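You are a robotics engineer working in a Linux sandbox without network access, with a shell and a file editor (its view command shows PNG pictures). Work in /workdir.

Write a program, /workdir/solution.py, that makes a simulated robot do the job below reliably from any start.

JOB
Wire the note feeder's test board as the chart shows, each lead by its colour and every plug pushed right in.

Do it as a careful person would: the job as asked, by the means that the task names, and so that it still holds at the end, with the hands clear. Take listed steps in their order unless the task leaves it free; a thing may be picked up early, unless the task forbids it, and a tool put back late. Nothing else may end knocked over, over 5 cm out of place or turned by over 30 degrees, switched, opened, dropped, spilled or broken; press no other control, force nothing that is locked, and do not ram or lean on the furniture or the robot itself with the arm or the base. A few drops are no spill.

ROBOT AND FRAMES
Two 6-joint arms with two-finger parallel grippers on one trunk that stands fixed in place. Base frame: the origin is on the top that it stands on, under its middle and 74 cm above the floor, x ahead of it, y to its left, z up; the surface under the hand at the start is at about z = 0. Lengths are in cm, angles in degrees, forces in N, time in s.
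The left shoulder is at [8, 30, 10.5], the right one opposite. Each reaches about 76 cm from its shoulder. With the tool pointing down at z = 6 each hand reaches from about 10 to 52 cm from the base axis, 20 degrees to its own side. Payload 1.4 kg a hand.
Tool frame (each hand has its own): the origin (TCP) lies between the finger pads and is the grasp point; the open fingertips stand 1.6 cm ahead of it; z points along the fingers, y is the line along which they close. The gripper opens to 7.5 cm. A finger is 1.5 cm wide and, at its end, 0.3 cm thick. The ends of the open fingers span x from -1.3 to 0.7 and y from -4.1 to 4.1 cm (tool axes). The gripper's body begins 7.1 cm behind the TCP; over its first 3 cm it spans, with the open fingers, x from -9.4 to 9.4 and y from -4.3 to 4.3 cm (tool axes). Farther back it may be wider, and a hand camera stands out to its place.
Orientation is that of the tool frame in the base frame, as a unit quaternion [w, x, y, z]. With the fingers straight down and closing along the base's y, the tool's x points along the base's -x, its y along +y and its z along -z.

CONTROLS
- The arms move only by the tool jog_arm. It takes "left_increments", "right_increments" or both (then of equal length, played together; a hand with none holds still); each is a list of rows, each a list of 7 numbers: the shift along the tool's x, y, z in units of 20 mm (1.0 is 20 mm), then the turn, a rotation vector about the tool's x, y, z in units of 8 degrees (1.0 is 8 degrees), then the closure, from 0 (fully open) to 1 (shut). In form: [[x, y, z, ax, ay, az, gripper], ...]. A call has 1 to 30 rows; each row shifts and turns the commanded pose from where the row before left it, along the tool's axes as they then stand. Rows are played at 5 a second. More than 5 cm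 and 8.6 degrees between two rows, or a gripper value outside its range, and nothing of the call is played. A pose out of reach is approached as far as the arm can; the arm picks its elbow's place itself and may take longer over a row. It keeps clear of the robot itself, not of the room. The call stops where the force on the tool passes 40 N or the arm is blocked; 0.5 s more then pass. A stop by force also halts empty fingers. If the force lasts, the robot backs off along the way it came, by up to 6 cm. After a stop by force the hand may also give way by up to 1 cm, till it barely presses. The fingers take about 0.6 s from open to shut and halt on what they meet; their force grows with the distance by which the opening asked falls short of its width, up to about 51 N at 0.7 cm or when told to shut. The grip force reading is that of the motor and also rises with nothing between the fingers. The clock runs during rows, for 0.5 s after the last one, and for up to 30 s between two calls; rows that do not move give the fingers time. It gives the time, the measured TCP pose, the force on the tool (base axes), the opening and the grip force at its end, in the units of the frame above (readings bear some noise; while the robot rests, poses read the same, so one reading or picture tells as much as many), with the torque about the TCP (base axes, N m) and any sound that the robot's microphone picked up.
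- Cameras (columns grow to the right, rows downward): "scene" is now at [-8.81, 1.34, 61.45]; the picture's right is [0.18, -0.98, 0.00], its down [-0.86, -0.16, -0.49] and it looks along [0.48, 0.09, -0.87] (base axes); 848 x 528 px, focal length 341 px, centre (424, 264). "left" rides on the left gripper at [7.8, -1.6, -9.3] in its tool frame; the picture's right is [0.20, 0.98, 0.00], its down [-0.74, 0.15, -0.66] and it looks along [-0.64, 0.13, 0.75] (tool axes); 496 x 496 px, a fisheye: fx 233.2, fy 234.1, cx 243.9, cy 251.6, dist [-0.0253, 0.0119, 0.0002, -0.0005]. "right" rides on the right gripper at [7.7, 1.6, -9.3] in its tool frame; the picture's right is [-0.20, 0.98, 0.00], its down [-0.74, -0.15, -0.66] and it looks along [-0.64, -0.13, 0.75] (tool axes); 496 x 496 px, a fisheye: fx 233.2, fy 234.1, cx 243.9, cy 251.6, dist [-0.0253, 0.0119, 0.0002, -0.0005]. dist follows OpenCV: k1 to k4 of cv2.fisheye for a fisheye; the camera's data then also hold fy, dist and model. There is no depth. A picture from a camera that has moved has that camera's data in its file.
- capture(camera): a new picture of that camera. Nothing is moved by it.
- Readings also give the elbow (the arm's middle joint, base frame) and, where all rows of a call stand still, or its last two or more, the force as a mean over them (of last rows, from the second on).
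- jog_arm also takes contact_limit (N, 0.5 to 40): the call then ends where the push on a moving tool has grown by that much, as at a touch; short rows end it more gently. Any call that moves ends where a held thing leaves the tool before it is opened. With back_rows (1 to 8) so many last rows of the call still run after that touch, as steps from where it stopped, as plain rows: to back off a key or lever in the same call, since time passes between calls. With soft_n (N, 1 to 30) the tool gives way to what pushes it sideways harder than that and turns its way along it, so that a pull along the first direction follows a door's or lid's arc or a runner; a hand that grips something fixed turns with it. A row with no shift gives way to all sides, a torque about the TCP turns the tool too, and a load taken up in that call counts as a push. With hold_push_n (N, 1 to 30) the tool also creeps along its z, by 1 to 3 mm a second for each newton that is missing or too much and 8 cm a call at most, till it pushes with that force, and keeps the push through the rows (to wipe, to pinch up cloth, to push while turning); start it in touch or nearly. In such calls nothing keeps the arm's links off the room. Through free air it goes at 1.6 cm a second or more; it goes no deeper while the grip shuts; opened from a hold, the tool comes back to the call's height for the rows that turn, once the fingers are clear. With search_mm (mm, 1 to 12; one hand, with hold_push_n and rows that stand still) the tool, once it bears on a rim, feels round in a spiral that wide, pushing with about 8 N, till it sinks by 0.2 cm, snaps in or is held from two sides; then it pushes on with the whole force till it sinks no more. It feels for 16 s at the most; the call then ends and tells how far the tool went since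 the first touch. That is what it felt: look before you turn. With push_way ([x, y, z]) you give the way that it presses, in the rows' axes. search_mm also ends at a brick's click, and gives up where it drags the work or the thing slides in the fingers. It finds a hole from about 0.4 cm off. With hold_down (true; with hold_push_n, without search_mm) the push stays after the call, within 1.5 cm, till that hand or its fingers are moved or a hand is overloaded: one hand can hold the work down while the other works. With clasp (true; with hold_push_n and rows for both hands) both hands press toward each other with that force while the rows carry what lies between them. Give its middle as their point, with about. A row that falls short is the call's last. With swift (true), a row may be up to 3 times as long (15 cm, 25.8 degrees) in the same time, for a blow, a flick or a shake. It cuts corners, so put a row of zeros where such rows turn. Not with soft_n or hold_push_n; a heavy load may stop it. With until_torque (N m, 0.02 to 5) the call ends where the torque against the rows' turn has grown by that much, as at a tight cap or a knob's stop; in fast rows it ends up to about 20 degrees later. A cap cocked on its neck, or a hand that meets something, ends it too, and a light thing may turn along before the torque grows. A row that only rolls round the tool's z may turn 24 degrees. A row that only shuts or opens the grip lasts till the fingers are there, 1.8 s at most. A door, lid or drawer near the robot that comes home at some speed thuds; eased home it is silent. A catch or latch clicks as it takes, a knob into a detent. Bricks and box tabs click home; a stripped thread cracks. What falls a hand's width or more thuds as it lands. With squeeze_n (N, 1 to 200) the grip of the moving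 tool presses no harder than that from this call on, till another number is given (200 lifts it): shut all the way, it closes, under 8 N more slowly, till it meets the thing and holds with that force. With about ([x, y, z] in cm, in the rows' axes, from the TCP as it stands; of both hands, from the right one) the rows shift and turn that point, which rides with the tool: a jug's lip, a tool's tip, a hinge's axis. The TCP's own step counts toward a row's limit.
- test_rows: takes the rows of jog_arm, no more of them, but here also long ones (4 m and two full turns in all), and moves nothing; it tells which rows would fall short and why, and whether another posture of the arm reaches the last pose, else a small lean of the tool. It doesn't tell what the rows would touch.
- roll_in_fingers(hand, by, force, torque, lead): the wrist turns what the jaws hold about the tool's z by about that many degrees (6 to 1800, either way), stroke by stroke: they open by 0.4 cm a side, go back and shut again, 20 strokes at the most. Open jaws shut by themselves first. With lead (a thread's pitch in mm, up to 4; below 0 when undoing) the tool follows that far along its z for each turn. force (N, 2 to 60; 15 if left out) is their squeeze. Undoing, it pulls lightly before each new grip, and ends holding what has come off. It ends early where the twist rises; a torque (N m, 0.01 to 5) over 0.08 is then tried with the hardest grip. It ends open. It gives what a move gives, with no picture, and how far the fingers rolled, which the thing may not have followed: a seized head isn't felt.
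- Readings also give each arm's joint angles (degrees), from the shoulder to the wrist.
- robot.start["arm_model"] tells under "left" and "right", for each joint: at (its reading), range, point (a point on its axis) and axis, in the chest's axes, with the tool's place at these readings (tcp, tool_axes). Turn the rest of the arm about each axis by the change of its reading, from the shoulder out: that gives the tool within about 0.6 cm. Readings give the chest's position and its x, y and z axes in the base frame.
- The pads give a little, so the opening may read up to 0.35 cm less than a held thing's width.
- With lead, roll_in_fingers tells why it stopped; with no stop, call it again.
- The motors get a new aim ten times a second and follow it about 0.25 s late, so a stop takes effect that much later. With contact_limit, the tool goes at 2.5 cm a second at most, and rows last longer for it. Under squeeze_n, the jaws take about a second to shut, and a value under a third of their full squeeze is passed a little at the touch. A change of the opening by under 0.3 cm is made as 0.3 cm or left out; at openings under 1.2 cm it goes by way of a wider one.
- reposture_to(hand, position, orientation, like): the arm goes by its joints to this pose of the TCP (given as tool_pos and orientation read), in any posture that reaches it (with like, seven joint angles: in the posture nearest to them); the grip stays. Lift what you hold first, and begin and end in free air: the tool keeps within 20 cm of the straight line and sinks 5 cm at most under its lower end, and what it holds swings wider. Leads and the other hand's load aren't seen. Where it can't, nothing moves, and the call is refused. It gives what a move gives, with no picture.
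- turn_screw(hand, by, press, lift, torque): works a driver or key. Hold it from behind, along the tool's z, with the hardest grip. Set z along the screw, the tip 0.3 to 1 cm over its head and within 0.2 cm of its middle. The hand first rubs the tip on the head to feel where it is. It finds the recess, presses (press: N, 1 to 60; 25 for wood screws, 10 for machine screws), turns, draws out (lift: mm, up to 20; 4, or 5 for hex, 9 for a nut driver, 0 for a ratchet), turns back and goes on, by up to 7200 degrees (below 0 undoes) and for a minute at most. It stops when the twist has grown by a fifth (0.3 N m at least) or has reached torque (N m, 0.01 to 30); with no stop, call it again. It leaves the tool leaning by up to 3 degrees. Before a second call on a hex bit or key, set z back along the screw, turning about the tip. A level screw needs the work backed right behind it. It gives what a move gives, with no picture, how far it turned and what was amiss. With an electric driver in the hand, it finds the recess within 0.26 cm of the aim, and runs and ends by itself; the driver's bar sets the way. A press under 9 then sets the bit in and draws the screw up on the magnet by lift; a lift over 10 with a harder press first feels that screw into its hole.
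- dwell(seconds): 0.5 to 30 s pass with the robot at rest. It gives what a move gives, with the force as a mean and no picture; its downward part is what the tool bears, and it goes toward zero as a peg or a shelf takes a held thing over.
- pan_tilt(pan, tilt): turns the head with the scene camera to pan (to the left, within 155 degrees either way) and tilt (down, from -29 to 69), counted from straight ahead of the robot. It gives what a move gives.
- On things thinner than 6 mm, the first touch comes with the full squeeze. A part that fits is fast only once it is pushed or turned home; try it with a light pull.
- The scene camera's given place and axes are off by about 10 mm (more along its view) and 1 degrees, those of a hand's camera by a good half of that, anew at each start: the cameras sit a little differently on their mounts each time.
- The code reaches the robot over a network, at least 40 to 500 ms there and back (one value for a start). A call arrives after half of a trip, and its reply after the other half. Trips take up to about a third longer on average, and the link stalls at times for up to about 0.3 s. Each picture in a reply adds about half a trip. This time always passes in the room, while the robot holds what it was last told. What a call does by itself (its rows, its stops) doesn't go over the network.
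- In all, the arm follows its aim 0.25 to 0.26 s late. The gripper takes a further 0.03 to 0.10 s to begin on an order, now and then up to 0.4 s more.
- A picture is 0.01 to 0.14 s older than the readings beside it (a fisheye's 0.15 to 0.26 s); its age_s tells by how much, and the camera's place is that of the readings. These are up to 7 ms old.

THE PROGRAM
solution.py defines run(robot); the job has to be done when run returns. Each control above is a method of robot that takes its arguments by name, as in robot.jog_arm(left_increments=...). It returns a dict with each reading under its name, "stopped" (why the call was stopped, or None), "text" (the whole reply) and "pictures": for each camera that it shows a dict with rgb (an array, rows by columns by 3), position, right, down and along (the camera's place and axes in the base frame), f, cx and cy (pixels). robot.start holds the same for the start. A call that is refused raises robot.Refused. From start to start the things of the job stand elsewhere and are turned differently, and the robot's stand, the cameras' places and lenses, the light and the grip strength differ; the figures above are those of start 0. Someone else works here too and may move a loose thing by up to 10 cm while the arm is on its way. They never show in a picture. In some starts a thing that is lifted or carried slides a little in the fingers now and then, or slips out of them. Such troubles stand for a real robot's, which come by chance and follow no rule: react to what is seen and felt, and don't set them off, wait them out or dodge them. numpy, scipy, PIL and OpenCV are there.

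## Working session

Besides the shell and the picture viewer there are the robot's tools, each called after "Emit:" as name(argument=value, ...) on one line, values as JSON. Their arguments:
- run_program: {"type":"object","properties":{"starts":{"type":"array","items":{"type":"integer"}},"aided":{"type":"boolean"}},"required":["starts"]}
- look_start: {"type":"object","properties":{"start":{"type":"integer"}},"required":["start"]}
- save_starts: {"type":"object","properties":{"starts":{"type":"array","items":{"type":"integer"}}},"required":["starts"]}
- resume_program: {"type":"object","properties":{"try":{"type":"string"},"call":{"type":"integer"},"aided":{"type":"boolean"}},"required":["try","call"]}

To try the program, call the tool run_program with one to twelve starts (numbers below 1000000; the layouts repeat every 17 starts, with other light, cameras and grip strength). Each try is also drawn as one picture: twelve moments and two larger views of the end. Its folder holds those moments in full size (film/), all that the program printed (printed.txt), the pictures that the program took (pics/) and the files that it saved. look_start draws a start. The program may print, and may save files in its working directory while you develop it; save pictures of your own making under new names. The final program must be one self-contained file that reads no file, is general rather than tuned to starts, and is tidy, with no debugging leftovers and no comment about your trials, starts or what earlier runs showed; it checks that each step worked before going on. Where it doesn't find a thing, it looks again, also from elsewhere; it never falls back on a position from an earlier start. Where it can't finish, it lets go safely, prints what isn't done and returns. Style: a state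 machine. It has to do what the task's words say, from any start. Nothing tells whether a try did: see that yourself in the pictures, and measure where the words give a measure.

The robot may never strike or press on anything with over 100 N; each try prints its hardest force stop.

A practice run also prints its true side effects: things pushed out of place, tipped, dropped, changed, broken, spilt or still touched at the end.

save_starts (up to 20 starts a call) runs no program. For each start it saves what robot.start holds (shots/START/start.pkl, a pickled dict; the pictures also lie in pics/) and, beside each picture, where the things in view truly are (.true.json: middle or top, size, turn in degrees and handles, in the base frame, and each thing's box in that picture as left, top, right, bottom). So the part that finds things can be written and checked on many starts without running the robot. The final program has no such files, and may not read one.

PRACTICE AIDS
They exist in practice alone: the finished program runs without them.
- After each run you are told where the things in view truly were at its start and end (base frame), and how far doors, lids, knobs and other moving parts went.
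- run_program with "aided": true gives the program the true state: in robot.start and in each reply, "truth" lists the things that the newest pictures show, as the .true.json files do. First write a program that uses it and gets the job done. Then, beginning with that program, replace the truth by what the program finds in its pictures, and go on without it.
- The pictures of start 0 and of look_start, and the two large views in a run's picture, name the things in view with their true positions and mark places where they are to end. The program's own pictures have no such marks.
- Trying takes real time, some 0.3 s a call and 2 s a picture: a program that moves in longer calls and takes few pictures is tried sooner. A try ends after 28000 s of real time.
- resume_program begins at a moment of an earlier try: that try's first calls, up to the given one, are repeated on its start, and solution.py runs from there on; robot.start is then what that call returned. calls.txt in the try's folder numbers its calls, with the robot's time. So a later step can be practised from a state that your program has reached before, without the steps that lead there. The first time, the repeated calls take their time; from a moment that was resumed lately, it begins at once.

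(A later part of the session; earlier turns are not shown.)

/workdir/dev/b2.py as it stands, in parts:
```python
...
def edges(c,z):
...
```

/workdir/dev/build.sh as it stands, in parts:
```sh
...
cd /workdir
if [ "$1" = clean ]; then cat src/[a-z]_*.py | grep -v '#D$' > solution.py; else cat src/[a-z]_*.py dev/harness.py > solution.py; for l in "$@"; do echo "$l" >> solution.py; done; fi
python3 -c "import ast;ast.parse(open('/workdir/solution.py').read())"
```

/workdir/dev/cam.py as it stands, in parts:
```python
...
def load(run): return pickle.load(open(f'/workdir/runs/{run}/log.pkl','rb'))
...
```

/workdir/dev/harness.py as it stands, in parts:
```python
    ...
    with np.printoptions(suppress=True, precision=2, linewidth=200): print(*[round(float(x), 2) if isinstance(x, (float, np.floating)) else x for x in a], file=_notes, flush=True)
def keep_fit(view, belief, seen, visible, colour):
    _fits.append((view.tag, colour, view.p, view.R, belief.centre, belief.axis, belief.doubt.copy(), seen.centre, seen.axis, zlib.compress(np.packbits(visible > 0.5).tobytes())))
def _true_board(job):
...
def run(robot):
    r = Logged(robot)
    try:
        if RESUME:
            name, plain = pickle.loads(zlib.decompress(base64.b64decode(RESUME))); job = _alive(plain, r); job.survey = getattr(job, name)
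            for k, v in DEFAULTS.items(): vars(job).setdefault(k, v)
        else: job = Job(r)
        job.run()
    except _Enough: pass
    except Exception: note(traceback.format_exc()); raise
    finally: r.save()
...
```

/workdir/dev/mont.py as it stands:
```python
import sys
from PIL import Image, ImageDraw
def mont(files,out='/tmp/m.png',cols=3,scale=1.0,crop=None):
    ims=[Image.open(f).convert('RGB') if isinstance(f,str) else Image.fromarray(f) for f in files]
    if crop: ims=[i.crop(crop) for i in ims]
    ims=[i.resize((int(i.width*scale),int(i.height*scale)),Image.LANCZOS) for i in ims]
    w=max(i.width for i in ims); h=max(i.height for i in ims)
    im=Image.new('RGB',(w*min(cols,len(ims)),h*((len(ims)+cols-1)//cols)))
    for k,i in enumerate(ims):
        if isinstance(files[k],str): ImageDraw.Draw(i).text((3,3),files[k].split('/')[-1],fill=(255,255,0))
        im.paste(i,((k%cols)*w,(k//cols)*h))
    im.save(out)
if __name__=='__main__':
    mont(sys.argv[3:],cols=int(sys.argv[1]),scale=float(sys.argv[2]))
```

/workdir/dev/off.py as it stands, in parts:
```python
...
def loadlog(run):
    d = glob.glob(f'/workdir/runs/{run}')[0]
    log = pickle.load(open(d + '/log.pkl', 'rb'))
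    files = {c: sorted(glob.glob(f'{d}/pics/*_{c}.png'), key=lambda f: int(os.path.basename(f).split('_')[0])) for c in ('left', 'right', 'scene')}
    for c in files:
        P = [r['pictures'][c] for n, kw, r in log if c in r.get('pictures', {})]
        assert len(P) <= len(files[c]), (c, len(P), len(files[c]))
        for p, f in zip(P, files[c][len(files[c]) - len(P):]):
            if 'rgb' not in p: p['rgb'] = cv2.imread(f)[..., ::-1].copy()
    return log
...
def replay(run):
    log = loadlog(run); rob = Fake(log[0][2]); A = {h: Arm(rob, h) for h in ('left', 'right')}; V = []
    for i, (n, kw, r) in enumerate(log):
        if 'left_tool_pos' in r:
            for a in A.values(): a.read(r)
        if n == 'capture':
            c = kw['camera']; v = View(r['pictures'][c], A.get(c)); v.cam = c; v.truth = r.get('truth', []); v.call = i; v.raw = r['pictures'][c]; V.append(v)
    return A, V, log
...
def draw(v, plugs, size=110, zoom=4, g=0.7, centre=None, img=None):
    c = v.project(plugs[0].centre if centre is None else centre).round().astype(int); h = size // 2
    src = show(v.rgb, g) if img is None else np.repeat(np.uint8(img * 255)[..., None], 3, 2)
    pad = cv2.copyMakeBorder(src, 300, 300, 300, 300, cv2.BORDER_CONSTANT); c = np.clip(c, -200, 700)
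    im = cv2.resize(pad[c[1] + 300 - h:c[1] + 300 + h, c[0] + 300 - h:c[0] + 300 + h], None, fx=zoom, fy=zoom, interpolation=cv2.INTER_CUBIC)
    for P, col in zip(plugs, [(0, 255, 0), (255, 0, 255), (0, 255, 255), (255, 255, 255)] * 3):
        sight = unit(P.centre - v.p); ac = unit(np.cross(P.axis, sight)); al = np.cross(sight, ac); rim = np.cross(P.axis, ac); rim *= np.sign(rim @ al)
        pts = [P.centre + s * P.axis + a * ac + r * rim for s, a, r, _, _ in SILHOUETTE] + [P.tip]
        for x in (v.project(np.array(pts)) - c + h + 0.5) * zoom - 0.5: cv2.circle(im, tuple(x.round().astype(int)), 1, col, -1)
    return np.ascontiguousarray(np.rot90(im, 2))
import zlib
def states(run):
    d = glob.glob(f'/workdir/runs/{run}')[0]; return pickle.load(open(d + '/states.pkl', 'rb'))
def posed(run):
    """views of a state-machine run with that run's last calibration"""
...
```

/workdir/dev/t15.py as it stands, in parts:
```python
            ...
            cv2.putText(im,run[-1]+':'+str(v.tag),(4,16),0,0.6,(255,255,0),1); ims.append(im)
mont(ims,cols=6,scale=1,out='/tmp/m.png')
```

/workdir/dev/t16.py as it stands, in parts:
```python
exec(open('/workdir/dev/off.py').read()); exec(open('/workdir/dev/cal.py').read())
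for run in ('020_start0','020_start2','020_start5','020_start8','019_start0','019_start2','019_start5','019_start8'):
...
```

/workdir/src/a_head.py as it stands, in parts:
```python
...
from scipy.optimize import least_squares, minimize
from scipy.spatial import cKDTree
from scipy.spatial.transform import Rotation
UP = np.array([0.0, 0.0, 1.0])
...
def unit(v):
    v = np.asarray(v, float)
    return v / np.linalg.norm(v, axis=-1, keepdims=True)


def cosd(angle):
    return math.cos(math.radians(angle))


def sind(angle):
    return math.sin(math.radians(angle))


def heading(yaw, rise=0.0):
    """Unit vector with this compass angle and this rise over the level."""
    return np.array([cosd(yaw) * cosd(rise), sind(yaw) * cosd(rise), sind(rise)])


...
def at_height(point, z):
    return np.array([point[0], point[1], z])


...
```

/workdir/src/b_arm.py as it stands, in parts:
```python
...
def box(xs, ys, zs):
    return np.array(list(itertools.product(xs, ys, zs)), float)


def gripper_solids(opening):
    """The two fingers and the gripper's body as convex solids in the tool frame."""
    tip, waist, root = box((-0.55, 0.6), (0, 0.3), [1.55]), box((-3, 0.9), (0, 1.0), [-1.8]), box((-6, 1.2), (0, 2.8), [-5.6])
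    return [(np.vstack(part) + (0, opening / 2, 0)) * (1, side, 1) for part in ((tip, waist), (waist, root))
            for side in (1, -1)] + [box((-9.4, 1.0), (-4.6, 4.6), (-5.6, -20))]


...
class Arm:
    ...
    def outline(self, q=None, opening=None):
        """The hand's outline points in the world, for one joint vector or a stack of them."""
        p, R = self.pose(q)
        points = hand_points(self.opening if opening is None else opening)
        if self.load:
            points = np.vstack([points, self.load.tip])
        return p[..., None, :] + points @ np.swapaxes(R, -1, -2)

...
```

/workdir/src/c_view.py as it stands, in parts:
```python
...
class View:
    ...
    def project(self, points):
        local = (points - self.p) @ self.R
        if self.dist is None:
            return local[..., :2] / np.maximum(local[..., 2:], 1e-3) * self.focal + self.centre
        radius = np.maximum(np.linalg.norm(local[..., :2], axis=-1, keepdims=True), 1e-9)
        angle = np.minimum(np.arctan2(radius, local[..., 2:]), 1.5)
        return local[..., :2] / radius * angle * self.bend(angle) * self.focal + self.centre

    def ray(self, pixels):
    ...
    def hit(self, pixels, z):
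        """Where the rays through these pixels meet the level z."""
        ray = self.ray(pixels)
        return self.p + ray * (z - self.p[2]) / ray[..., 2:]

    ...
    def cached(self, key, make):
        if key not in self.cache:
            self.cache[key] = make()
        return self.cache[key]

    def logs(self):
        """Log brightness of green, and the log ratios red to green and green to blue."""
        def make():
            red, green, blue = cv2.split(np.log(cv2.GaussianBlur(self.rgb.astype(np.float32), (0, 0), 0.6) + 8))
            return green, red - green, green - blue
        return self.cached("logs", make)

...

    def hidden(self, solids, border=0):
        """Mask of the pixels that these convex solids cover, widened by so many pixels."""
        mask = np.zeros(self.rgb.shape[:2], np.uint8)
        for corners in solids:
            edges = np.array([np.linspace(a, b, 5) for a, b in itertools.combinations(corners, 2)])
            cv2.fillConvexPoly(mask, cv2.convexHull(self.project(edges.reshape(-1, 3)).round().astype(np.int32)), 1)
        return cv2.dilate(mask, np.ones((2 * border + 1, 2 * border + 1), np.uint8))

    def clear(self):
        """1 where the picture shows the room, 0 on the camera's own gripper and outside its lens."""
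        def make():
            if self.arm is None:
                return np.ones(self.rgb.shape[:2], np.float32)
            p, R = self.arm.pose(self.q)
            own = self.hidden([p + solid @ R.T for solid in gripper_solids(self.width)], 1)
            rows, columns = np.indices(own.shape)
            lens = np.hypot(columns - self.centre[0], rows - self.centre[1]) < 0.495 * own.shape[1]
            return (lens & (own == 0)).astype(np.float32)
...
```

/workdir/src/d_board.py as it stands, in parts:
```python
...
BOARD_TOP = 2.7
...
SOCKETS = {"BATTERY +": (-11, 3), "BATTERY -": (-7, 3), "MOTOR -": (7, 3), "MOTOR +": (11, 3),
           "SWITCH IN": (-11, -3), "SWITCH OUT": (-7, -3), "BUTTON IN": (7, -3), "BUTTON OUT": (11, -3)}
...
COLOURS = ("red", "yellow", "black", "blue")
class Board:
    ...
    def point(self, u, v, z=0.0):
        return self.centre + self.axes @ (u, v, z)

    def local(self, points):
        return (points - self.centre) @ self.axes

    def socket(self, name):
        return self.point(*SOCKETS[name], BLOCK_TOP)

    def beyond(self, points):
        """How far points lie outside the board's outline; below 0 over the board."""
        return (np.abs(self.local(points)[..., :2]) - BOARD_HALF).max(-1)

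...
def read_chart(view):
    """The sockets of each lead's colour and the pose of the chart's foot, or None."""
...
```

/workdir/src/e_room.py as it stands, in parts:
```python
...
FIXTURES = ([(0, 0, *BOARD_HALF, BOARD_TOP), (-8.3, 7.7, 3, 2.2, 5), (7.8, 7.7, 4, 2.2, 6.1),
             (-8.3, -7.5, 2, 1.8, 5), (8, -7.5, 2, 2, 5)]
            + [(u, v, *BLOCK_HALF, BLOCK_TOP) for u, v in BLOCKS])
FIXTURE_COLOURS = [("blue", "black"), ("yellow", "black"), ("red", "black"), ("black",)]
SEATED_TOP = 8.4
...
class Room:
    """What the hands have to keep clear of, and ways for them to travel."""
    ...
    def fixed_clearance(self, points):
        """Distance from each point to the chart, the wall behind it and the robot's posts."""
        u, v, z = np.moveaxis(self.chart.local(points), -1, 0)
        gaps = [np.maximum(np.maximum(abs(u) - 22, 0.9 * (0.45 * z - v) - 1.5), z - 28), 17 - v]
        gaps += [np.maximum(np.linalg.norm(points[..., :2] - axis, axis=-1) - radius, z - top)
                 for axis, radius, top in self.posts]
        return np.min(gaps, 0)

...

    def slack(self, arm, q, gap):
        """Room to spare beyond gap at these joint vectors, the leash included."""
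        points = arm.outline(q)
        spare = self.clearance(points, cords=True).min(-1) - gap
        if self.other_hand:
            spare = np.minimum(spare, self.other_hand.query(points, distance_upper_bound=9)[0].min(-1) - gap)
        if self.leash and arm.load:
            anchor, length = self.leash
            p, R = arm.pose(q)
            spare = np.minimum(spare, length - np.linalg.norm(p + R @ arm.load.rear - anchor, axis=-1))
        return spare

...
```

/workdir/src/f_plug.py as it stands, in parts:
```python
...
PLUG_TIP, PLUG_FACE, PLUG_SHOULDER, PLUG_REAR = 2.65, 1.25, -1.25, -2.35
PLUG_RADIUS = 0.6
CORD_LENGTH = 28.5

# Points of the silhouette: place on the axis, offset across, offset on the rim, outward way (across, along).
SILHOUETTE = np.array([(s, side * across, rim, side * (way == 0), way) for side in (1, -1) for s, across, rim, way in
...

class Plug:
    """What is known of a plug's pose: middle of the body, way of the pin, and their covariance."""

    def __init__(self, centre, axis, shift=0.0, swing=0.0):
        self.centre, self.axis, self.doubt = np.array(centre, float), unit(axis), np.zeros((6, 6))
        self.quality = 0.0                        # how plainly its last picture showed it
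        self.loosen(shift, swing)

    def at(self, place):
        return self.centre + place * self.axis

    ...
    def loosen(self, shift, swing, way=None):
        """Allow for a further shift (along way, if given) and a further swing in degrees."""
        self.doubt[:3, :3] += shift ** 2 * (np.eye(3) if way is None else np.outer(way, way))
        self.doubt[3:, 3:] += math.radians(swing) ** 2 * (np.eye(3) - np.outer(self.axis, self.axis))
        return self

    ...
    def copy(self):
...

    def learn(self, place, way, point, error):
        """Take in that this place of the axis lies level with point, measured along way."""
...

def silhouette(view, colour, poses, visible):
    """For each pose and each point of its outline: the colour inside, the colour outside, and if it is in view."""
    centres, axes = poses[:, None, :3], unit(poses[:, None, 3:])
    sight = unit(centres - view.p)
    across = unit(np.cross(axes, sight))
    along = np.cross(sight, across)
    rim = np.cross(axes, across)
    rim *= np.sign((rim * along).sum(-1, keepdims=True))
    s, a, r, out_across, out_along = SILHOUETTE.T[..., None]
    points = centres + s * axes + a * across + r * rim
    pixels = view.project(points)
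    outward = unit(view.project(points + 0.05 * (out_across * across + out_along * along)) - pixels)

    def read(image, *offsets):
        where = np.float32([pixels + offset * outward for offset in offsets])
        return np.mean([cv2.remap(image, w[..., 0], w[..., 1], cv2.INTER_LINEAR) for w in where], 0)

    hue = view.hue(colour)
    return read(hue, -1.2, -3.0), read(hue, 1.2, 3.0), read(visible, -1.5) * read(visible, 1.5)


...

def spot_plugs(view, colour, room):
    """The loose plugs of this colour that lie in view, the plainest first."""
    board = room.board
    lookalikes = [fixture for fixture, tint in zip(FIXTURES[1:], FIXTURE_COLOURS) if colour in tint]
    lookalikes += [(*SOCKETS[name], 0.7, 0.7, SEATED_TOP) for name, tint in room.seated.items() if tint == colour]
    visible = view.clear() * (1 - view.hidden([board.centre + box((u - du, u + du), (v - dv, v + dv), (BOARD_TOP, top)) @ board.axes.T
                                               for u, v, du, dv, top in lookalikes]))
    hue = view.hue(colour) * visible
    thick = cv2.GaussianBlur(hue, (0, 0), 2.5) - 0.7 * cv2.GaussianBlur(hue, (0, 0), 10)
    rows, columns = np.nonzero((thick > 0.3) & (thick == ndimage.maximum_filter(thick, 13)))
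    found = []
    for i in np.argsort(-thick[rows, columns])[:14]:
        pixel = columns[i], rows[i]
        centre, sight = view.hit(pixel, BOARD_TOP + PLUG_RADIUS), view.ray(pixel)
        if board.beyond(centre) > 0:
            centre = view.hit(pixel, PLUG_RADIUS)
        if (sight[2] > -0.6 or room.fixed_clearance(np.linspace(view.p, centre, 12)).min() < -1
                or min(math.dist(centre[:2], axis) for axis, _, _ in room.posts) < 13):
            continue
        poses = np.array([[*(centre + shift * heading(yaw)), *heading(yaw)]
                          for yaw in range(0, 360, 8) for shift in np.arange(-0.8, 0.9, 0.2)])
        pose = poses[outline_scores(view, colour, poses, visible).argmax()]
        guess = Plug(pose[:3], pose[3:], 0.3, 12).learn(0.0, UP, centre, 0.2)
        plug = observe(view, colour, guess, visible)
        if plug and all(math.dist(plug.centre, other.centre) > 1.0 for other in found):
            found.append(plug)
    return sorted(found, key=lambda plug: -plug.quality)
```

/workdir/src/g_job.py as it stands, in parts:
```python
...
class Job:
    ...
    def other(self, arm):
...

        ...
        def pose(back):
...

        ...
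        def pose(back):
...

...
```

```bash
cd /workdir; python3 - <<'EOF'
p='src/f_plug.py'; s=open(p).read()
a=s.index("# Points of the silhouette"); b=s.index("class Plug:")
s=s[:a]+'''# Points of the outline: place on the axis, radius, angle from the side toward the pin's end, whether the body's colour ends there.
OUTLINE = np.array([(place, radius, angle if side else 180 - angle, coloured) for side in (0, 1) for place, radius, angle, coloured in
                    [(place, PLUG_RADIUS, 0, 1) for place in np.linspace(-1.05, 1.05, 7)]
                    + [(-1.55, 0.41, 0, 1), (-1.85, 0.36, 0, 1), (-2.15, 0.31, 0, 1), (-2.6, 0.18, 0, 1)]
                    + [(PLUG_FACE, PLUG_RADIUS - 0.02, angle, 1) for angle in (30, 42, 54, 66)]
                    + [(PLUG_SHOULDER, PLUG_RADIUS - 0.02, -28, 1)]
                    + [(1.75, 0.2, 0, 0), (1.95, 0.2, 0, 0), (2.15, 0.2, 0, 0), (2.35, 0.17, 0, 0), (2.55, 0.13, 0, 0),
                       (PLUG_TIP, 0.1, 75, 0)]])


'''+s[b:]
a=s.index("def silhouette("); b=s.index("def spot_plugs")
s=s[:a]+'''def outline(view, poses):
    """For each pose (centre and axis) the points of its outline in this view, and the outward way at each."""
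    centres, axes = poses[:, None, :3], unit(poses[:, None, 3:])
    sight = unit(centres - view.p)
    across = unit(np.cross(axes, sight))
    along, rim, end_on = np.cross(sight, across), np.cross(axes, across), (axes * sight).sum(-1, keepdims=True)
    place, radius, angle, _ = OUTLINE.T[..., None]
    cos, sin = np.cos(np.radians(angle)), np.sin(np.radians(angle))
    points = centres + place * axes + radius * (cos * across + sin * np.sign(end_on) * rim)
    return points, unit(cos * (np.abs(end_on) + 0.15) * across + sin * along)


def exposed(view, pose, screens):
    """Which points of the outline neither the plug's own body nor a hand nor these solids hide."""
    points = outline(view, pose[None])[0][0]
    plug = Plug(pose[:3], pose[3:])
    sides = [unit(np.cross(plug.axis, plug.centre - view.p))]
    sides.append(np.cross(plug.axis, sides[0]))
    body = np.array([plug.at(place) + PLUG_RADIUS * (cosd(angle) * sides[0] + sind(angle) * sides[1])
                     for place in (PLUG_FACE, PLUG_SHOULDER) for angle in range(0, 360, 30)])
    thin = OUTLINE[:, 1] < 0.5
    inner = points + 0.2 * (plug.at(OUTLINE[:, :1]) - points)
    return view.sees(inner, screens) & ~(thin & view.crosses(points, body, 0.05, 1.1))


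def outline_fit(view, colour, poses):
    """For each pose and each point of its outline: the colour inside and outside, and the edge's strength."""
    points, ways = outline(view, poses)
    pixels = view.project(points)
    outward = unit(view.project(points + 0.05 * ways) - pixels)

    def read(image, *offsets):
        where = np.float32([pixels + offset * outward for offset in offsets])
        return np.mean([cv2.remap(image, w[..., 0], w[..., 1], cv2.INTER_LINEAR) for w in where], 0)

    hue, coloured = view.hue(colour), OUTLINE[:, 3]
    where = np.float32(2 * pixels + 0.5)
    xx, xy, yy = np.moveaxis(cv2.remap(view.edges(), where[..., 0], where[..., 1], cv2.INTER_LINEAR), -1, 0)
    x, y = outward[..., 0], outward[..., 1]
    return coloured * read(hue, -1.2, -3.0), coloured * read(hue, 1.6, 3.2), xx * x * x + 2 * xy * x * y + yy * y * y


def outline_scores(view, colour, poses, seen):
    inside, outside, edge = outline_fit(view, colour, poses)
    return (inside - outside + EDGE_WEIGHT * edge) @ seen / len(OUTLINE)


EDGE_WEIGHT = 0.8


def observe(view, colour, belief, screens=()):
    """The belief improved by this picture, or None if the plug is not seen there."""
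    random = np.random.default_rng(0)
    start = np.r_[belief.centre, belief.axis]
    prior = belief.copy().loosen(0.08, 3).doubt + 1e-6 * np.eye(6)
    mean, spread, penalty = start, 1.5 * prior, np.linalg.inv(prior) / 120
    for count in [1500] + [300] * 9:
        seen = exposed(view, mean, screens)
        poses = random.multivariate_normal(mean, spread, count, method="eigh")
        scores = outline_scores(view, colour, poses, seen) - ((poses - start) @ penalty * (poses - start)).sum(1)
        best = poses[np.argsort(scores)[-30:]]
        mean, spread = best[-15:].mean(0), 0.75 * np.cov(best.T) + 0.25 * spread * (count < 1000)
    (inside,), (outside,), (edge,) = outline_fit(view, colour, mean[None])
    fit, belief, body = Plug(mean[:3], mean[3:]), belief.copy(), seen * OUTLINE[:, 3]
    belief.quality = (inside - outside) @ body / max(body.sum(), 8) * min(1.0, 1.5 * edge @ body / max(body.sum(), 1))
    note("    observe", view.tag, colour, belief.quality, "edge", edge @ seen / max(seen.sum(), 1), int(seen.sum()), fit.centre - belief.centre, np.degrees(np.cross(belief.axis, fit.axis)))  #D
    keep_fit(view, belief, fit, screens, colour, seen)  #D
    if belief.quality < 0.27:
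        return None
    for place, way, weight in zip(OUTLINE[:, 0], outline(view, mean[None])[1][0], seen * edge * (inside - outside + 0.5)):
        if weight > 0.1:
            belief.learn(place, way, fit.at(place), 0.1 / math.sqrt(weight))
    return belief


'''+s[b:]
s=s.replace("return self.centre + place * self.axis","return self.centre + place * self.axis")
open(p,'w').write(s)
p='src/c_view.py'; s=open(p).read()
s=s.replace('''    def hidden(self, solids''','''    def edges(self):
        """At twice the size, the colour gradient's products xx, xy and yy, as shares of the strongest nearby."""
        def make():
            large = cv2.GaussianBlur(cv2.resize(self.rgb.astype(np.float32), None, fx=2, fy=2, interpolation=cv2.INTER_CUBIC), (0, 0), 1.0)
            dy, dx = np.gradient(large, axis=(0, 1))
            products = np.dstack([(a * b).sum(2) for a, b in ((dx, dx), (dx, dy), (dy, dy))])
            return products / (cv2.dilate(products[..., 0] + products[..., 2], np.ones((5, 5))) + 8)[..., None]
        return self.cached("edges", make)

    def crosses(self, points, solid, margin, until):
        """Whether the lines of sight to these points enter the convex solid before that share of their length."""
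        faces = ConvexHull(solid).equations
        rate = (points - self.p) @ faces[:, :3].T
        share = (margin - faces[:, :3] @ self.p - faces[:, 3]) / np.where(rate == 0, 1e-9, rate)
        return np.where(rate < 0, share, 0.0).max(1) < np.where(rate < 0, until, share).min(1).clip(None, until)

    def own_solids(self):
        p, R = self.arm.pose(self.q)
        return [p + solid @ R.T for solid in gripper_solids(self.width)]

    def sees(self, points, screens=()):
        """Whether these points lie in the picture, hidden neither by the camera's own hand nor by the screens."""
        free = np.linalg.norm(self.project(points) - self.centre, axis=1) < 0.49 * self.rgb.shape[1]
        for solids, margin in ((self.own_solids(), 0.0), (screens, 0.1)):
            for solid in solids:
                free &= ~self.crosses(points, solid, margin, 0.98)
        return free

    def hidden(self, solids''')
s=s.replace('''            p, R = self.arm.pose(self.q)
            own = self.hidden([p + solid @ R.T for solid in gripper_solids(self.width)], 1)''','''            own = self.hidden(self.own_solids(), 1)''')
open(p,'w').write(s)
p='src/a_head.py'; s=open(p).read()
s=s.replace("import cKDTree","import ConvexHull, cKDTree")
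open(p,'w').write(s)
EOF
cd dev; python3 - <<'EOF'
s=open('off.py').read()
a=s.index("        sight = unit(P.centre - v.p)"); b=s.index("    return np.ascontiguousarray(np.rot90(im, 2))")
s=s[:a]+'''        pts = outline(v, np.r_[P.centre, P.axis][None])[0][0]; ok = getattr(P, 'seen', np.ones(len(pts), bool))
        for x, o in zip((v.project(pts) - c + h + 0.5) * zoom - 0.5, ok): cv2.circle(im, tuple(x.round().astype(int)), 1, col if o else (90, 90, 255), -1)
'''+s[b:]
open('off.py','w').write(s)
EOF
cat > t17.py <<'EOF'
exec(open('/workdir/dev/off.py').read())
def note(*a): print(*[round(float(x),2) if isinstance(x,float) else x for x in a])
last={}
def keep_fit(view,belief,fit,screens,colour,seen): fit.seen=seen; last['f']=fit
import time
ims=[]
for run,tags in eval(sys.argv[1]):
    A,V,log,B,TB=posed(run); F=pickle.load(open(f'/workdir/runs/{run}/fits.pkl','rb')); done=set()
    for tag,colour,p,R,bc,ba,bd,*_ in F:
        if tag not in tags or tag in done: continue
        done.add(tag); v=next(x for x in V if x.tag==tag); b=Plug(bc,ba); b.doubt=bd
        o=A['right' if v.cam=='left' else 'left']; r=next(r for n,k,r in log[tag::-1] if 'left_tool_pos' in r); o.read(r)
        t=time.time(); nb=observe(v,colour,b,o.solids()); T=[(x['centre'],x.get('tilt')) for x in v.truth if x['name']==colour+' plug']
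        T=min(T,key=lambda x:math.dist(x[0],bc)) if T else None; f=last['f']
        tl=lambda P:round(math.degrees(math.acos(abs(P.axis[2]))),1)
        if T and nb: print('      tilt true',T[1],'prior',tl(b),'fit',tl(f),'post',tl(nb),' centre err prior',B.local(b.at(.15))-TB.local(np.array(T[0])),'post',B.local(nb.at(.15))-TB.local(np.array(T[0])),round(time.time()-t,2))
        im=draw(v,[f],88,4); cv2.putText(im,run[-1]+':'+str(tag),(4,16),0,0.6,(255,255,0),1); ims.append(im)
mont(ims,cols=4,scale=1,out='/tmp/m.png')
EOF
python3 t17.py "[('020_start8',(77,85,87,118,121,137,170,182)),('020_start2',(112,115)),('020_start5',(113,116)),('020_start0',(86,117,136,159))]"
```

```text
    observe 77 yellow 0.58 edge 0.54 22 [ 0.05 -0.05 -0.05] [-0.03  1.92 -1.53]
      tilt true 90 prior 89.8 fit 88.3 post 87.2  centre err prior [-0.    0.05  0.11] post [0.02 0.09 0.05] 0.26
    observe 85 yellow 0.14 edge 0.68 28 [-0.07 -0.14  0.15] [ 0.83 -0.23 -1.33]
    observe 87 yellow 0.18 edge 0.63 29 [-0.06 -0.07  0.15] [ 0.6  -0.13  2.51]
    observe 118 yellow 0.7 edge 0.6 44 [ 0.17 -0.27 -0.13] [ 2.28  0.58 -0.  ]
      tilt true 3 prior 0.1 fit 2.4 post 1.0  centre err prior [-0.03 -0.01  0.01] post [-0.08 -0.01  0.04] 0.23
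    observe 121 yellow 0.73 edge 0.63 44 [ 0.21 -0.31 -0.25] [-0.56  0.15  0.  ]
      tilt true 2 prior 0.3 fit 0.7 post 0.6  centre err prior [ 0.03  0.01 -0.05] post [-0.01  0.04 -0.1 ] 0.21
    observe 137 yellow 0.69 edge 0.59 44 [ 0.2  -0.39 -0.29] [2.23 3.24 0.01]
      tilt true 3 prior 0.2 fit 4.1 post 2.2  centre err prior [-0.34 -0.   -0.01] post [-0.34  0.   -0.09] 0.21
    observe 170 yellow 0.81 edge 0.73 36 [0.02 0.11 0.57] [18.73  3.08  3.54]
      tilt true 70 prior 90.0 fit 70.7 post 72.4  centre err prior [-0.1   0.11 -0.4 ] post [-0.09  0.18 -0.2 ] 0.22
    observe 182 yellow 0.66 edge 0.66 24 [ 0.01 -0.11  0.11] [ 0.45 -0.02 -0.14]
      tilt true 90 prior 89.9 fit 89.4 post 89.1  centre err prior [ 0.04  0.3  -0.13] post [0.01 0.21 0.01] 0.24
    observe 112 yellow 0.7 edge 0.53 40 [ 0.05 -0.03 -0.08] [-4.29 -1.35  0.04]
      tilt true 4 prior 0.6 fit 4.3 post 2.4  centre err prior [-0.07 -0.04  0.2 ] post [-0.13 -0.06  0.2 ] 0.17
    observe 115 yellow 0.73 edge 0.64 41 [ 0.14 -0.13 -0.15] [ 2.7   2.03 -0.02]
      tilt true 5 prior 0.5 fit 3.8 post 1.7  centre err prior [-0.03 -0.08  0.03] post [-0.09 -0.04 -0.04] 0.26
    observe 113 red 0.65 edge 0.55 43 [-0.05  0.23 -0.14] [ 1.61 -0.67  0.01]
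      tilt true 1 prior 0.5 fit 1.8 post 1.6  centre err prior [0.19 0.11 0.08] post [0.24 0.11 0.1 ] 0.17
    observe 116 red 0.62 edge 0.43 43 [-0.07  0.2  -0.11] [-0.45 -2.28 -0.  ]
      tilt true 2 prior 0.1 fit 2.2 post 1.8  centre err prior [0.05 0.12 0.02] post [0.08 0.08 0.01] 0.21
    observe 86 red 0.53 edge 0.62 29 [-0.16 -0.15  0.1 ] [ 4.15 -1.28 -2.61]
      tilt true 88 prior 89.9 fit 85.8 post 89.0  centre err prior [-0.01  0.56 -0.07] post [-0.    0.47  0.02] 0.23
    observe 117 red 0.67 edge 0.54 44 [ 0.08  0.35 -0.15] [-3.72  1.37  0.06]
      tilt true 4 prior 0.9 fit 4.0 post 1.8  centre err prior [ 0.32 -0.16  0.21] post [ 0.32 -0.16  0.19] 0.21
    observe 136 red 0.49 edge 0.4 44 [ 0.12  0.4  -0.22] [-6.69  3.6  -0.01]
      tilt true 6 prior 0.3 fit 7.9 post 2.8  centre err prior [ 0.24 -0.21  0.01] post [ 0.24 -0.19 -0.05] 0.21
    observe 159 red 0.57 edge 0.45 44 [ 0.14  0.48 -0.26] [-3.97  2.88 -0.03]
      tilt true 5 prior 0.4 fit 4.9 post 2.2  centre err prior [ 0.27 -0.16  0.04] post [ 0.25 -0.13 -0.02] 0.21
```

View /tmp/m.png

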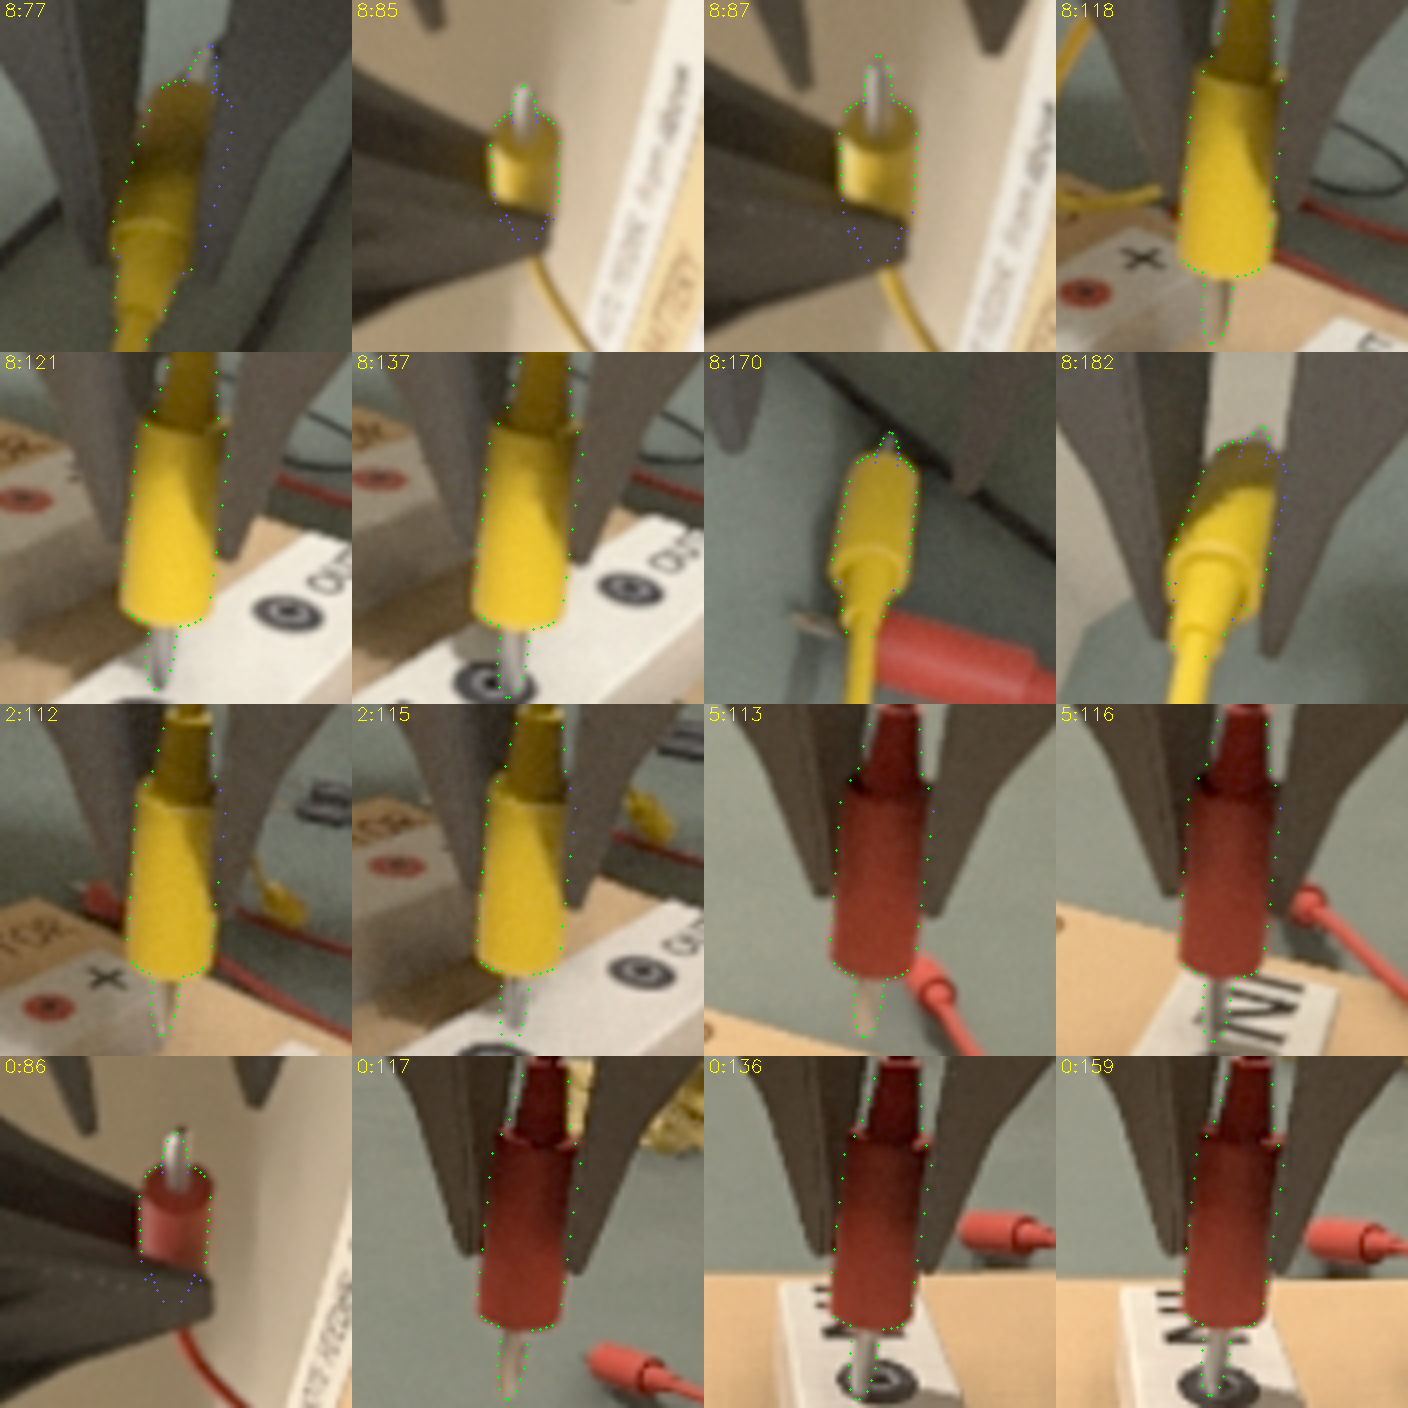

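```bash
cd /workdir/dev; cat > t18.py <<'EOF'
exec(open('/workdir/dev/off.py').read())
A,V,log,B,TB=posed('020_start8'); F=pickle.load(open(f'/workdir/runs/020_start8/fits.pkl','rb'))
for tag,colour,p,R,bc,ba,bd,*_ in F:
    if tag in (87,):
        v=next(x for x in V if x.tag==tag); c=v.project(bc).round().astype(int)
        for k in (1,2): print(v.logs()[k][c[1]-2:c[1]+16:3,c[0]-12:c[0]+16:2]); 
        print(v.hue('yellow')[c[1]-2:c[1]+16:3,c[0]-12:c[0]+16:2]); print(v.rgb[c[1]+5,c[0]-12:c[0]+16:2].T)
EOF
python3 t18.py
```

```text
[[0.14 0.15 0.2  0.28 0.31 0.3  0.29 0.28 0.27 0.24 0.2  0.18 0.24 0.25]
 [0.14 0.15 0.21 0.28 0.3  0.29 0.29 0.28 0.27 0.24 0.19 0.15 0.19 0.3 ]
 [0.14 0.15 0.21 0.27 0.28 0.29 0.29 0.27 0.27 0.24 0.17 0.11 0.14 0.3 ]
 [0.14 0.15 0.2  0.27 0.29 0.29 0.29 0.29 0.27 0.23 0.15 0.09 0.1  0.26]
 [0.13 0.15 0.2  0.27 0.29 0.28 0.28 0.28 0.28 0.28 0.22 0.14 0.17 0.25]
 [0.14 0.14 0.2  0.28 0.29 0.27 0.25 0.22 0.21 0.27 0.29 0.26 0.24 0.25]]
[[0.22 0.25 0.41 0.84 1.27 1.43 1.55 1.48 1.32 1.01 0.79 0.73 0.99 0.77]
 [0.22 0.25 0.42 0.84 1.24 1.36 1.47 1.45 1.35 1.11 0.84 0.75 1.08 1.08]
 [0.23 0.26 0.43 0.87 1.17 1.3  1.41 1.36 1.3  1.07 0.81 0.7  0.99 1.1 ]
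 [0.23 0.26 0.43 0.84 1.13 1.29 1.42 1.36 1.26 1.04 0.73 0.62 0.87 1.09]
 [0.23 0.25 0.43 0.92 1.29 1.27 1.19 1.12 1.18 1.36 1.02 0.7  0.75 0.87]
 [0.23 0.25 0.45 1.02 1.21 0.95 0.69 0.5  0.49 0.97 1.26 0.97 0.6  0.49]]
[[0.   0.   0.   0.26 0.8  1.   1.   1.   0.93 0.54 0.3  0.23 0.52 0.2 ]
 [0.   0.   0.   0.25 0.78 0.96 1.   1.   0.98 0.67 0.38 0.31 0.71 0.55]
 [0.   0.   0.   0.31 0.72 0.87 1.   0.98 0.9  0.62 0.36 0.29 0.66 0.58]
 [0.   0.   0.   0.27 0.64 0.86 1.   0.96 0.85 0.59 0.28 0.2  0.54 0.63]
 [0.   0.   0.   0.36 0.86 0.86 0.74 0.64 0.72 0.97 0.58 0.25 0.27 0.34]
 [0.   0.   0.   0.5  0.75 0.41 0.09 0.   0.   0.44 0.83 0.46 0.   0.  ]]
[[164 162 148 125 123 121 124 145 175 198 219 192  70  29]
 [141 139 119  94  92  88  91 109 132 155 184 175  63  19]
 [112 106  75  33  23  20  19  24  33  49  80  87  18   2]]
```

```bash
cd /workdir; python3 - <<'EOF'
import glob,json,math,pickle
for s in range(17):
    T={}
    for f in glob.glob(f'/workdir/shots/{s}/pics/*.true.json')+glob.glob(f'/workdir/shots/{s}/*.true.json'):
        d=json.load(open(f)); d=d if isinstance(d,list) else d.get('things',d)
        for t in d: T[(t['name'],tuple(t['centre']))]=t
    out=[]
    for (n,c),t in sorted(T.items()):
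        if n in('blue plug','black plug'): out.append(f"{n[:3]} {math.dist(c[:2],(6,30)):.0f}")
    print(s,*out)
EOF
```

```text
0 bla 47 bla 51 blu 44 blu 47
1 bla 51 bla 50 blu 42 blu 43
2 bla 49 bla 53 blu 55 blu 56
3 bla 51 bla 55 blu 50 blu 52
4 bla 53 bla 56 blu 53 blu 56
5 bla 49 bla 47 blu 40 blu 44
6 bla 52 bla 49 blu 52 blu 55
7 bla 56 bla 59 blu 41 blu 45
8 bla 57 bla 55 blu 54 blu 57
9 bla 55 bla 58 blu 52 blu 56
10 bla 43 bla 46 blu 42 blu 44
11 bla 50 bla 54 blu 39 blu 42
12 bla 57 bla 61 blu 43 blu 47
13 bla 57 bla 55 blu 52 blu 54
14 bla 57 bla 56 blu 42 blu 45
15 bla 45 bla 48 blu 46 blu 50
16 bla 49 bla 51 blu 49 blu 50
```

```bash
cd /workdir; python3 - <<'EOF'
p='src/f_plug.py'; s=open(p).read()
a=s.index("    (inside,), (outside,), (edge,) = outline_fit(view, colour, mean[None])"); 
s=s[:a]+'''    (inside,), (outside,), (edge,) = outline_fit(view, colour, mean[None])
    fit, belief, body = Plug(mean[:3], mean[3:]), belief.copy(), seen * OUTLINE[:, 3]
    filled, framed, sharp = (share @ body / max(body.sum(), 8) for share in (inside, inside - outside, edge))
    note("    observe", view.tag, colour, np.array([filled, framed, sharp]), int(seen.sum()), fit.centre - belief.centre, np.degrees(np.cross(belief.axis, fit.axis)))  #D
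    keep_fit(view, belief, fit, screens, colour, seen)  #D
    if filled * sharp < 0.1:
        return None
    for place, way, weight in zip(OUTLINE[:, 0], outline(view, mean[None])[1][0], seen * edge * (inside - outside + 0.5)):
        if weight > 0.1:
            belief.learn(place, way, fit.at(place), 0.08 / math.sqrt(weight))
    belief.quality = framed * sharp * min(1.0, seen.sum() / 30)
    return belief


def spot_plugs(view, colour, room):
    """The loose plugs of this colour that lie in view, the plainest first."""
    board = room.board
    lookalikes = [fixture for fixture, tint in zip(FIXTURES[1:], FIXTURE_COLOURS) if colour in tint]
    lookalikes += [(*SOCKETS[name], 0.7, 0.7, SEATED_TOP) for name, tint in room.seated.items() if tint == colour]
    screens = [board.centre + box((u - du, u + du), (v - dv, v + dv), (BOARD_TOP, top)) @ board.axes.T
               for u, v, du, dv, top in lookalikes]
    hue = view.hue(colour) * view.clear() * (1 - view.hidden(screens))
    thick = cv2.GaussianBlur(hue, (0, 0), 2.5) - 0.7 * cv2.GaussianBlur(hue, (0, 0), 10)
    rows, columns = np.nonzero((thick > 0.3) & (thick == ndimage.maximum_filter(thick, 13)))
    guesses = []
    for i in np.argsort(-thick[rows, columns])[:25]:
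        pixel = columns[i], rows[i]
        centre, sight = view.hit(pixel, BOARD_TOP + PLUG_RADIUS), view.ray(pixel)
        if board.beyond(centre) > 0:
            centre = view.hit(pixel, PLUG_RADIUS)
        if (sight[2] < -0.6 and room.may_lie_at(centre, colour)
                and room.fixed_clearance(np.linspace(view.p, centre, 12)).min() > -1):
            poses = np.array([[*(centre + shift * heading(yaw)), *heading(yaw)]
                              for yaw in range(0, 360, 8) for shift in np.arange(-0.8, 0.9, 0.2)])
            scores = outline_scores(view, colour, poses, np.ones(len(OUTLINE)))
            guesses.append((scores.max(), poses[scores.argmax()]))
    found = []
    for _, pose in sorted(guesses, key=lambda guess: -guess[0])[:6]:
        if all(math.dist(pose[:3], other.centre) > 1.0 for other in found):
            guess = Plug(pose[:3], pose[3:], 0.3, 14).loosen(0.5, 0, unit(pose[:3] - view.p))
            plug = observe(view, colour, guess.learn(PLUG_FACE, UP, pose[:3], 0.1), screens)
            if plug and plug.quality > 0.15 and all(math.dist(plug.centre, other.centre) > 1.0 for other in found):
                found.append(plug)
    return sorted(found, key=lambda plug: -plug.quality)


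'''
open(p,'w').write(s)
p='src/e_room.py'; s=open(p).read()
s=s.replace('''    def slack(self, arm''','''    def anchor(self, colour):
        """Where the cord of this colour rises from a seated plug, if it does."""
        return next((at_height(self.board.socket(name), SEATED_TOP) for name, tint in self.seated.items() if tint == colour), None)

    def may_lie_at(self, point, colour):
        """Whether a loose plug of this colour can be at this point."""
        anchor = self.anchor(colour)
        return (min(math.dist(point[:2], axis) for axis, _, _ in self.posts) > 11
                and (anchor is None or math.dist(point, anchor) < CORD_LENGTH + 3))

    def slack(self, arm''')
open(p,'w').write(s)
p='dev/harness.py'; s=open(p).read()
s=s.replace('''def keep_fit(view, belief, seen, visible, colour):
    _fits.append((view.tag, colour, view.p, view.R, belief.centre, belief.axis, belief.doubt.copy(), seen.centre, seen.axis, zlib.compress(np.packbits(visible > 0.5).tobytes())))''','''def keep_fit(view, belief, fit, screens, colour, seen):
    _fits.append((view.tag, colour, view.p, view.R, belief.centre, belief.axis, belief.doubt.copy(), fit.centre, fit.axis, list(screens), seen))''')
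s=s.replace("pickle.loads(zlib.decompress(base64.b64decode(RESUME)))","pickle.loads(zlib.decompress(base64.b64decode(RESUME[min(RESUME, key=lambda t: abs(t - robot.start['time']))])))")
open(p,'w').write(s)
EOF
cat > dev/res.py <<'EOF'
"""res.py run:call ... -> prints a RESUME line (keyed by the robot's time at that call)"""
import sys,pickle,zlib,base64,glob
R={}
for a in sys.argv[1:]:
    run,call=a.split(':'); d=glob.glob(f'/workdir/runs/{run}')[0]; S=pickle.load(open(d+'/states.pkl','rb')); log=pickle.load(open(d+'/log.pkl','rb'))
    t=next(r['time'] for n,k,r in log[int(call)::-1] if 'time' in r); R[t]=base64.b64encode(zlib.compress(S[int(call)])).decode()
print('RESUME='+repr(R))
EOF
cat > dev/t19.py <<'EOF'
exec(open('/workdir/dev/off.py').read())
import time
for run,tags in (('020_start0',(60,63,65)),('020_start2',(60,62,64,138)),('020_start5',(60,62,139)),('020_start8',(60,62,64,168))):
    A,V,log,B,TB=posed(run); room=Room(B,read_chart(V[0])[1],A.values())
    for v in V:
        if v.tag in tags:
            t=time.time(); out=[]
            for colour in COLOURS:
                for P in spot_plugs(v,colour,room):
                    T=[x for x in v.truth if x['name']==colour+' plug']; d=min([(np.linalg.norm(B.local(P.at(.15))-TB.local(np.array(x['centre']))),x.get('tilt')) for x in T] or [(99,0)])
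                    out.append(f"{colour} q{P.quality:.2f} "+(f"e{d[0]:.2f} tilt {90+math.degrees(math.asin(P.axis[2])):.0f}/{d[1]}" if d[0]<1.5 else f"FALSE {B.local(P.centre).round()}"))
            print(run,v.tag,round(time.time()-t,1),' | '.join(out))
EOF
cd dev; python3 t19.py
```

```text
020_start0 60 2.5 red q0.72 e0.24 tilt 90/90 | red q0.70 e0.23 tilt 90/90 | yellow q0.69 e0.31 tilt 87/90 | yellow q0.68 e0.31 tilt 88/90 | black q0.35 e0.21 tilt 94/90 | black q0.26 e0.19 tilt 93/90 | black q0.18 FALSE [14.  3.  3.]
020_start0 63 2.4 yellow q0.23 FALSE [-54.  10.   0.] | yellow q0.19 FALSE [-58.  23.   0.] | blue q0.59 e0.50 tilt 83/90 | blue q0.57 e0.59 tilt 85/90
020_start0 65 2.1 red q0.71 e0.27 tilt 90/90 | red q0.70 e0.23 tilt 90/90 | yellow q0.66 e0.38 tilt 89/90 | yellow q0.64 e0.38 tilt 87/90 | black q0.21 FALSE [21. 21.  1.] | black q0.18 FALSE [11. -3.  3.]
020_start2 60 2.0 red q0.68 e0.16 tilt 84/90 | red q0.68 e0.05 tilt 88/90 | red q0.15 FALSE [27. -3.  1.] | yellow q0.61 e0.21 tilt 80/90 | yellow q0.60 e0.16 tilt 82/90 | black q0.36 e0.17 tilt 88/90 | black q0.35 e0.19 tilt 84/90 | black q0.20 FALSE [14. -3.  3.] | black q0.17 FALSE [14.  3.  3.] | black q0.17 FALSE [11. -2.  3.]
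020_start2 62 2.5 yellow q0.17 FALSE [-53.   7.   1.] | black q0.24 FALSE [-12.  -2.   3.] | black q0.21 FALSE [-9. -2.  3.] | black q0.20 FALSE [-7. -2.  3.] | black q0.17 FALSE [-17.  17.   1.] | black q0.15 FALSE [-18.  16.   1.] | blue q0.56 e0.22 tilt 88/90 | blue q0.51 e0.15 tilt 87/90 | blue q0.15 FALSE [-36.   8.   1.]
020_start2 64 1.9 red q0.68 e0.14 tilt 92/90 | red q0.65 e0.07 tilt 91/90 | yellow q0.59 e0.12 tilt 91/90 | yellow q0.56 e0.14 tilt 91/90 | black q0.21 e0.18 tilt 89/90 | black q0.20 e0.12 tilt 91/90 | black q0.16 FALSE [ 18. -11.   0.]
020_start2 138 1.4 red q0.60 e0.13 tilt 90/90 | red q0.53 e0.28 tilt 90/90 | red q0.17 FALSE [27.  8.  1.] | red q0.16 FALSE [23.  7.  1.] | yellow q0.52 e0.94 tilt 88/57 | black q0.32 e0.25 tilt 95/90 | black q0.18 e0.24 tilt 96/90
020_start5 60 2.4 red q0.72 e0.12 tilt 88/90 | red q0.67 e0.16 tilt 89/90 | red q0.20 FALSE [24.  9.  1.] | yellow q0.73 e0.24 tilt 87/90 | yellow q0.66 e0.15 tilt 87/90 | black q0.49 e0.27 tilt 89/90 | black q0.45 e0.39 tilt 87/90 | black q0.25 FALSE [14.  3.  3.]
020_start5 62 2.8 yellow q0.29 FALSE [-55.   7.   1.] | yellow q0.17 FALSE [-51.  16.   0.] | black q0.21 FALSE [-9.  4.  3.] | black q0.20 FALSE [-7. -2.  3.] | black q0.18 FALSE [-10.  -5.   3.] | black q0.17 FALSE [-11.  -2.   3.] | blue q0.56 e0.23 tilt 86/90 | blue q0.47 e0.21 tilt 84/90
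020_start5 139 1.7 yellow q0.61 e0.20 tilt 88/90 | black q0.25 FALSE [10. -2.  3.] | black q0.22 FALSE [ 7. -2.  3.] | black q0.21 FALSE [ 6. -2.  3.] | black q0.21 FALSE [20. 20.  1.] | black q0.16 FALSE [16. 20.  1.]
020_start8 60 2.1 red q0.64 e0.09 tilt 86/90 | red q0.58 e0.06 tilt 88/90 | yellow q0.65 e0.14 tilt 86/90 | yellow q0.60 e0.08 tilt 87/90 | black q0.29 e0.20 tilt 91/90 | black q0.17 e0.15 tilt 86/90
020_start8 62 2.2 black q0.39 FALSE [-21.  16.   1.] | black q0.21 FALSE [-9. -2.  3.] | black q0.21 FALSE [-7. -2.  3.] | blue q0.53 e0.36 tilt 89/90 | blue q0.51 e0.29 tilt 89/90
020_start8 64 2.3 red q0.71 e0.07 tilt 90/90 | red q0.56 e0.04 tilt 88/90 | yellow q0.62 e0.08 tilt 88/90 | yellow q0.60 e0.05 tilt 89/90 | black q0.32 e0.12 tilt 92/90 | black q0.28 e0.11 tilt 88/90 | black q0.16 FALSE [22. -3.  1.]
020_start8 168 2.1 red q0.56 e0.12 tilt 89/90 | red q0.44 e0.68 tilt 91/90 | red q0.19 FALSE [26. -8.  0.] | red q0.19 FALSE [25. -8.  0.] | red q0.15 FALSE [26.  3.  1.] | yellow q0.59 e0.49 tilt 94/70 | black q0.42 e0.21 tilt 93/90 | black q0.37 e0.09 tilt 93/90
```

```bash
cd /workdir/dev; cat > t20.py <<'EOF'
exec(open('/workdir/dev/off.py').read())
ims=[];ims2=[]
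for run,tags in (('020_start0',(60,)),('020_start2',(64,138)),('020_start8',(60,62))):
    A,V,log,B,TB=posed(run)
    for v in V:
        if v.tag in tags:
            T=[B.point(*TB.local(np.array(x['centre']))) for x in v.truth if x['name']=='black plug'] or [B.point(-21,16,1)]
            c=np.mean(T,0); 
            for L,img in ((ims,None),(ims2,v.hue('black'))):
                L.append(draw(v,[],130,3,g=1,centre=c,img=img))
mont(ims+ims2,cols=5,scale=1,out='/tmp/m.png')
EOF
python3 t20.py
```

```text
(no output)
```

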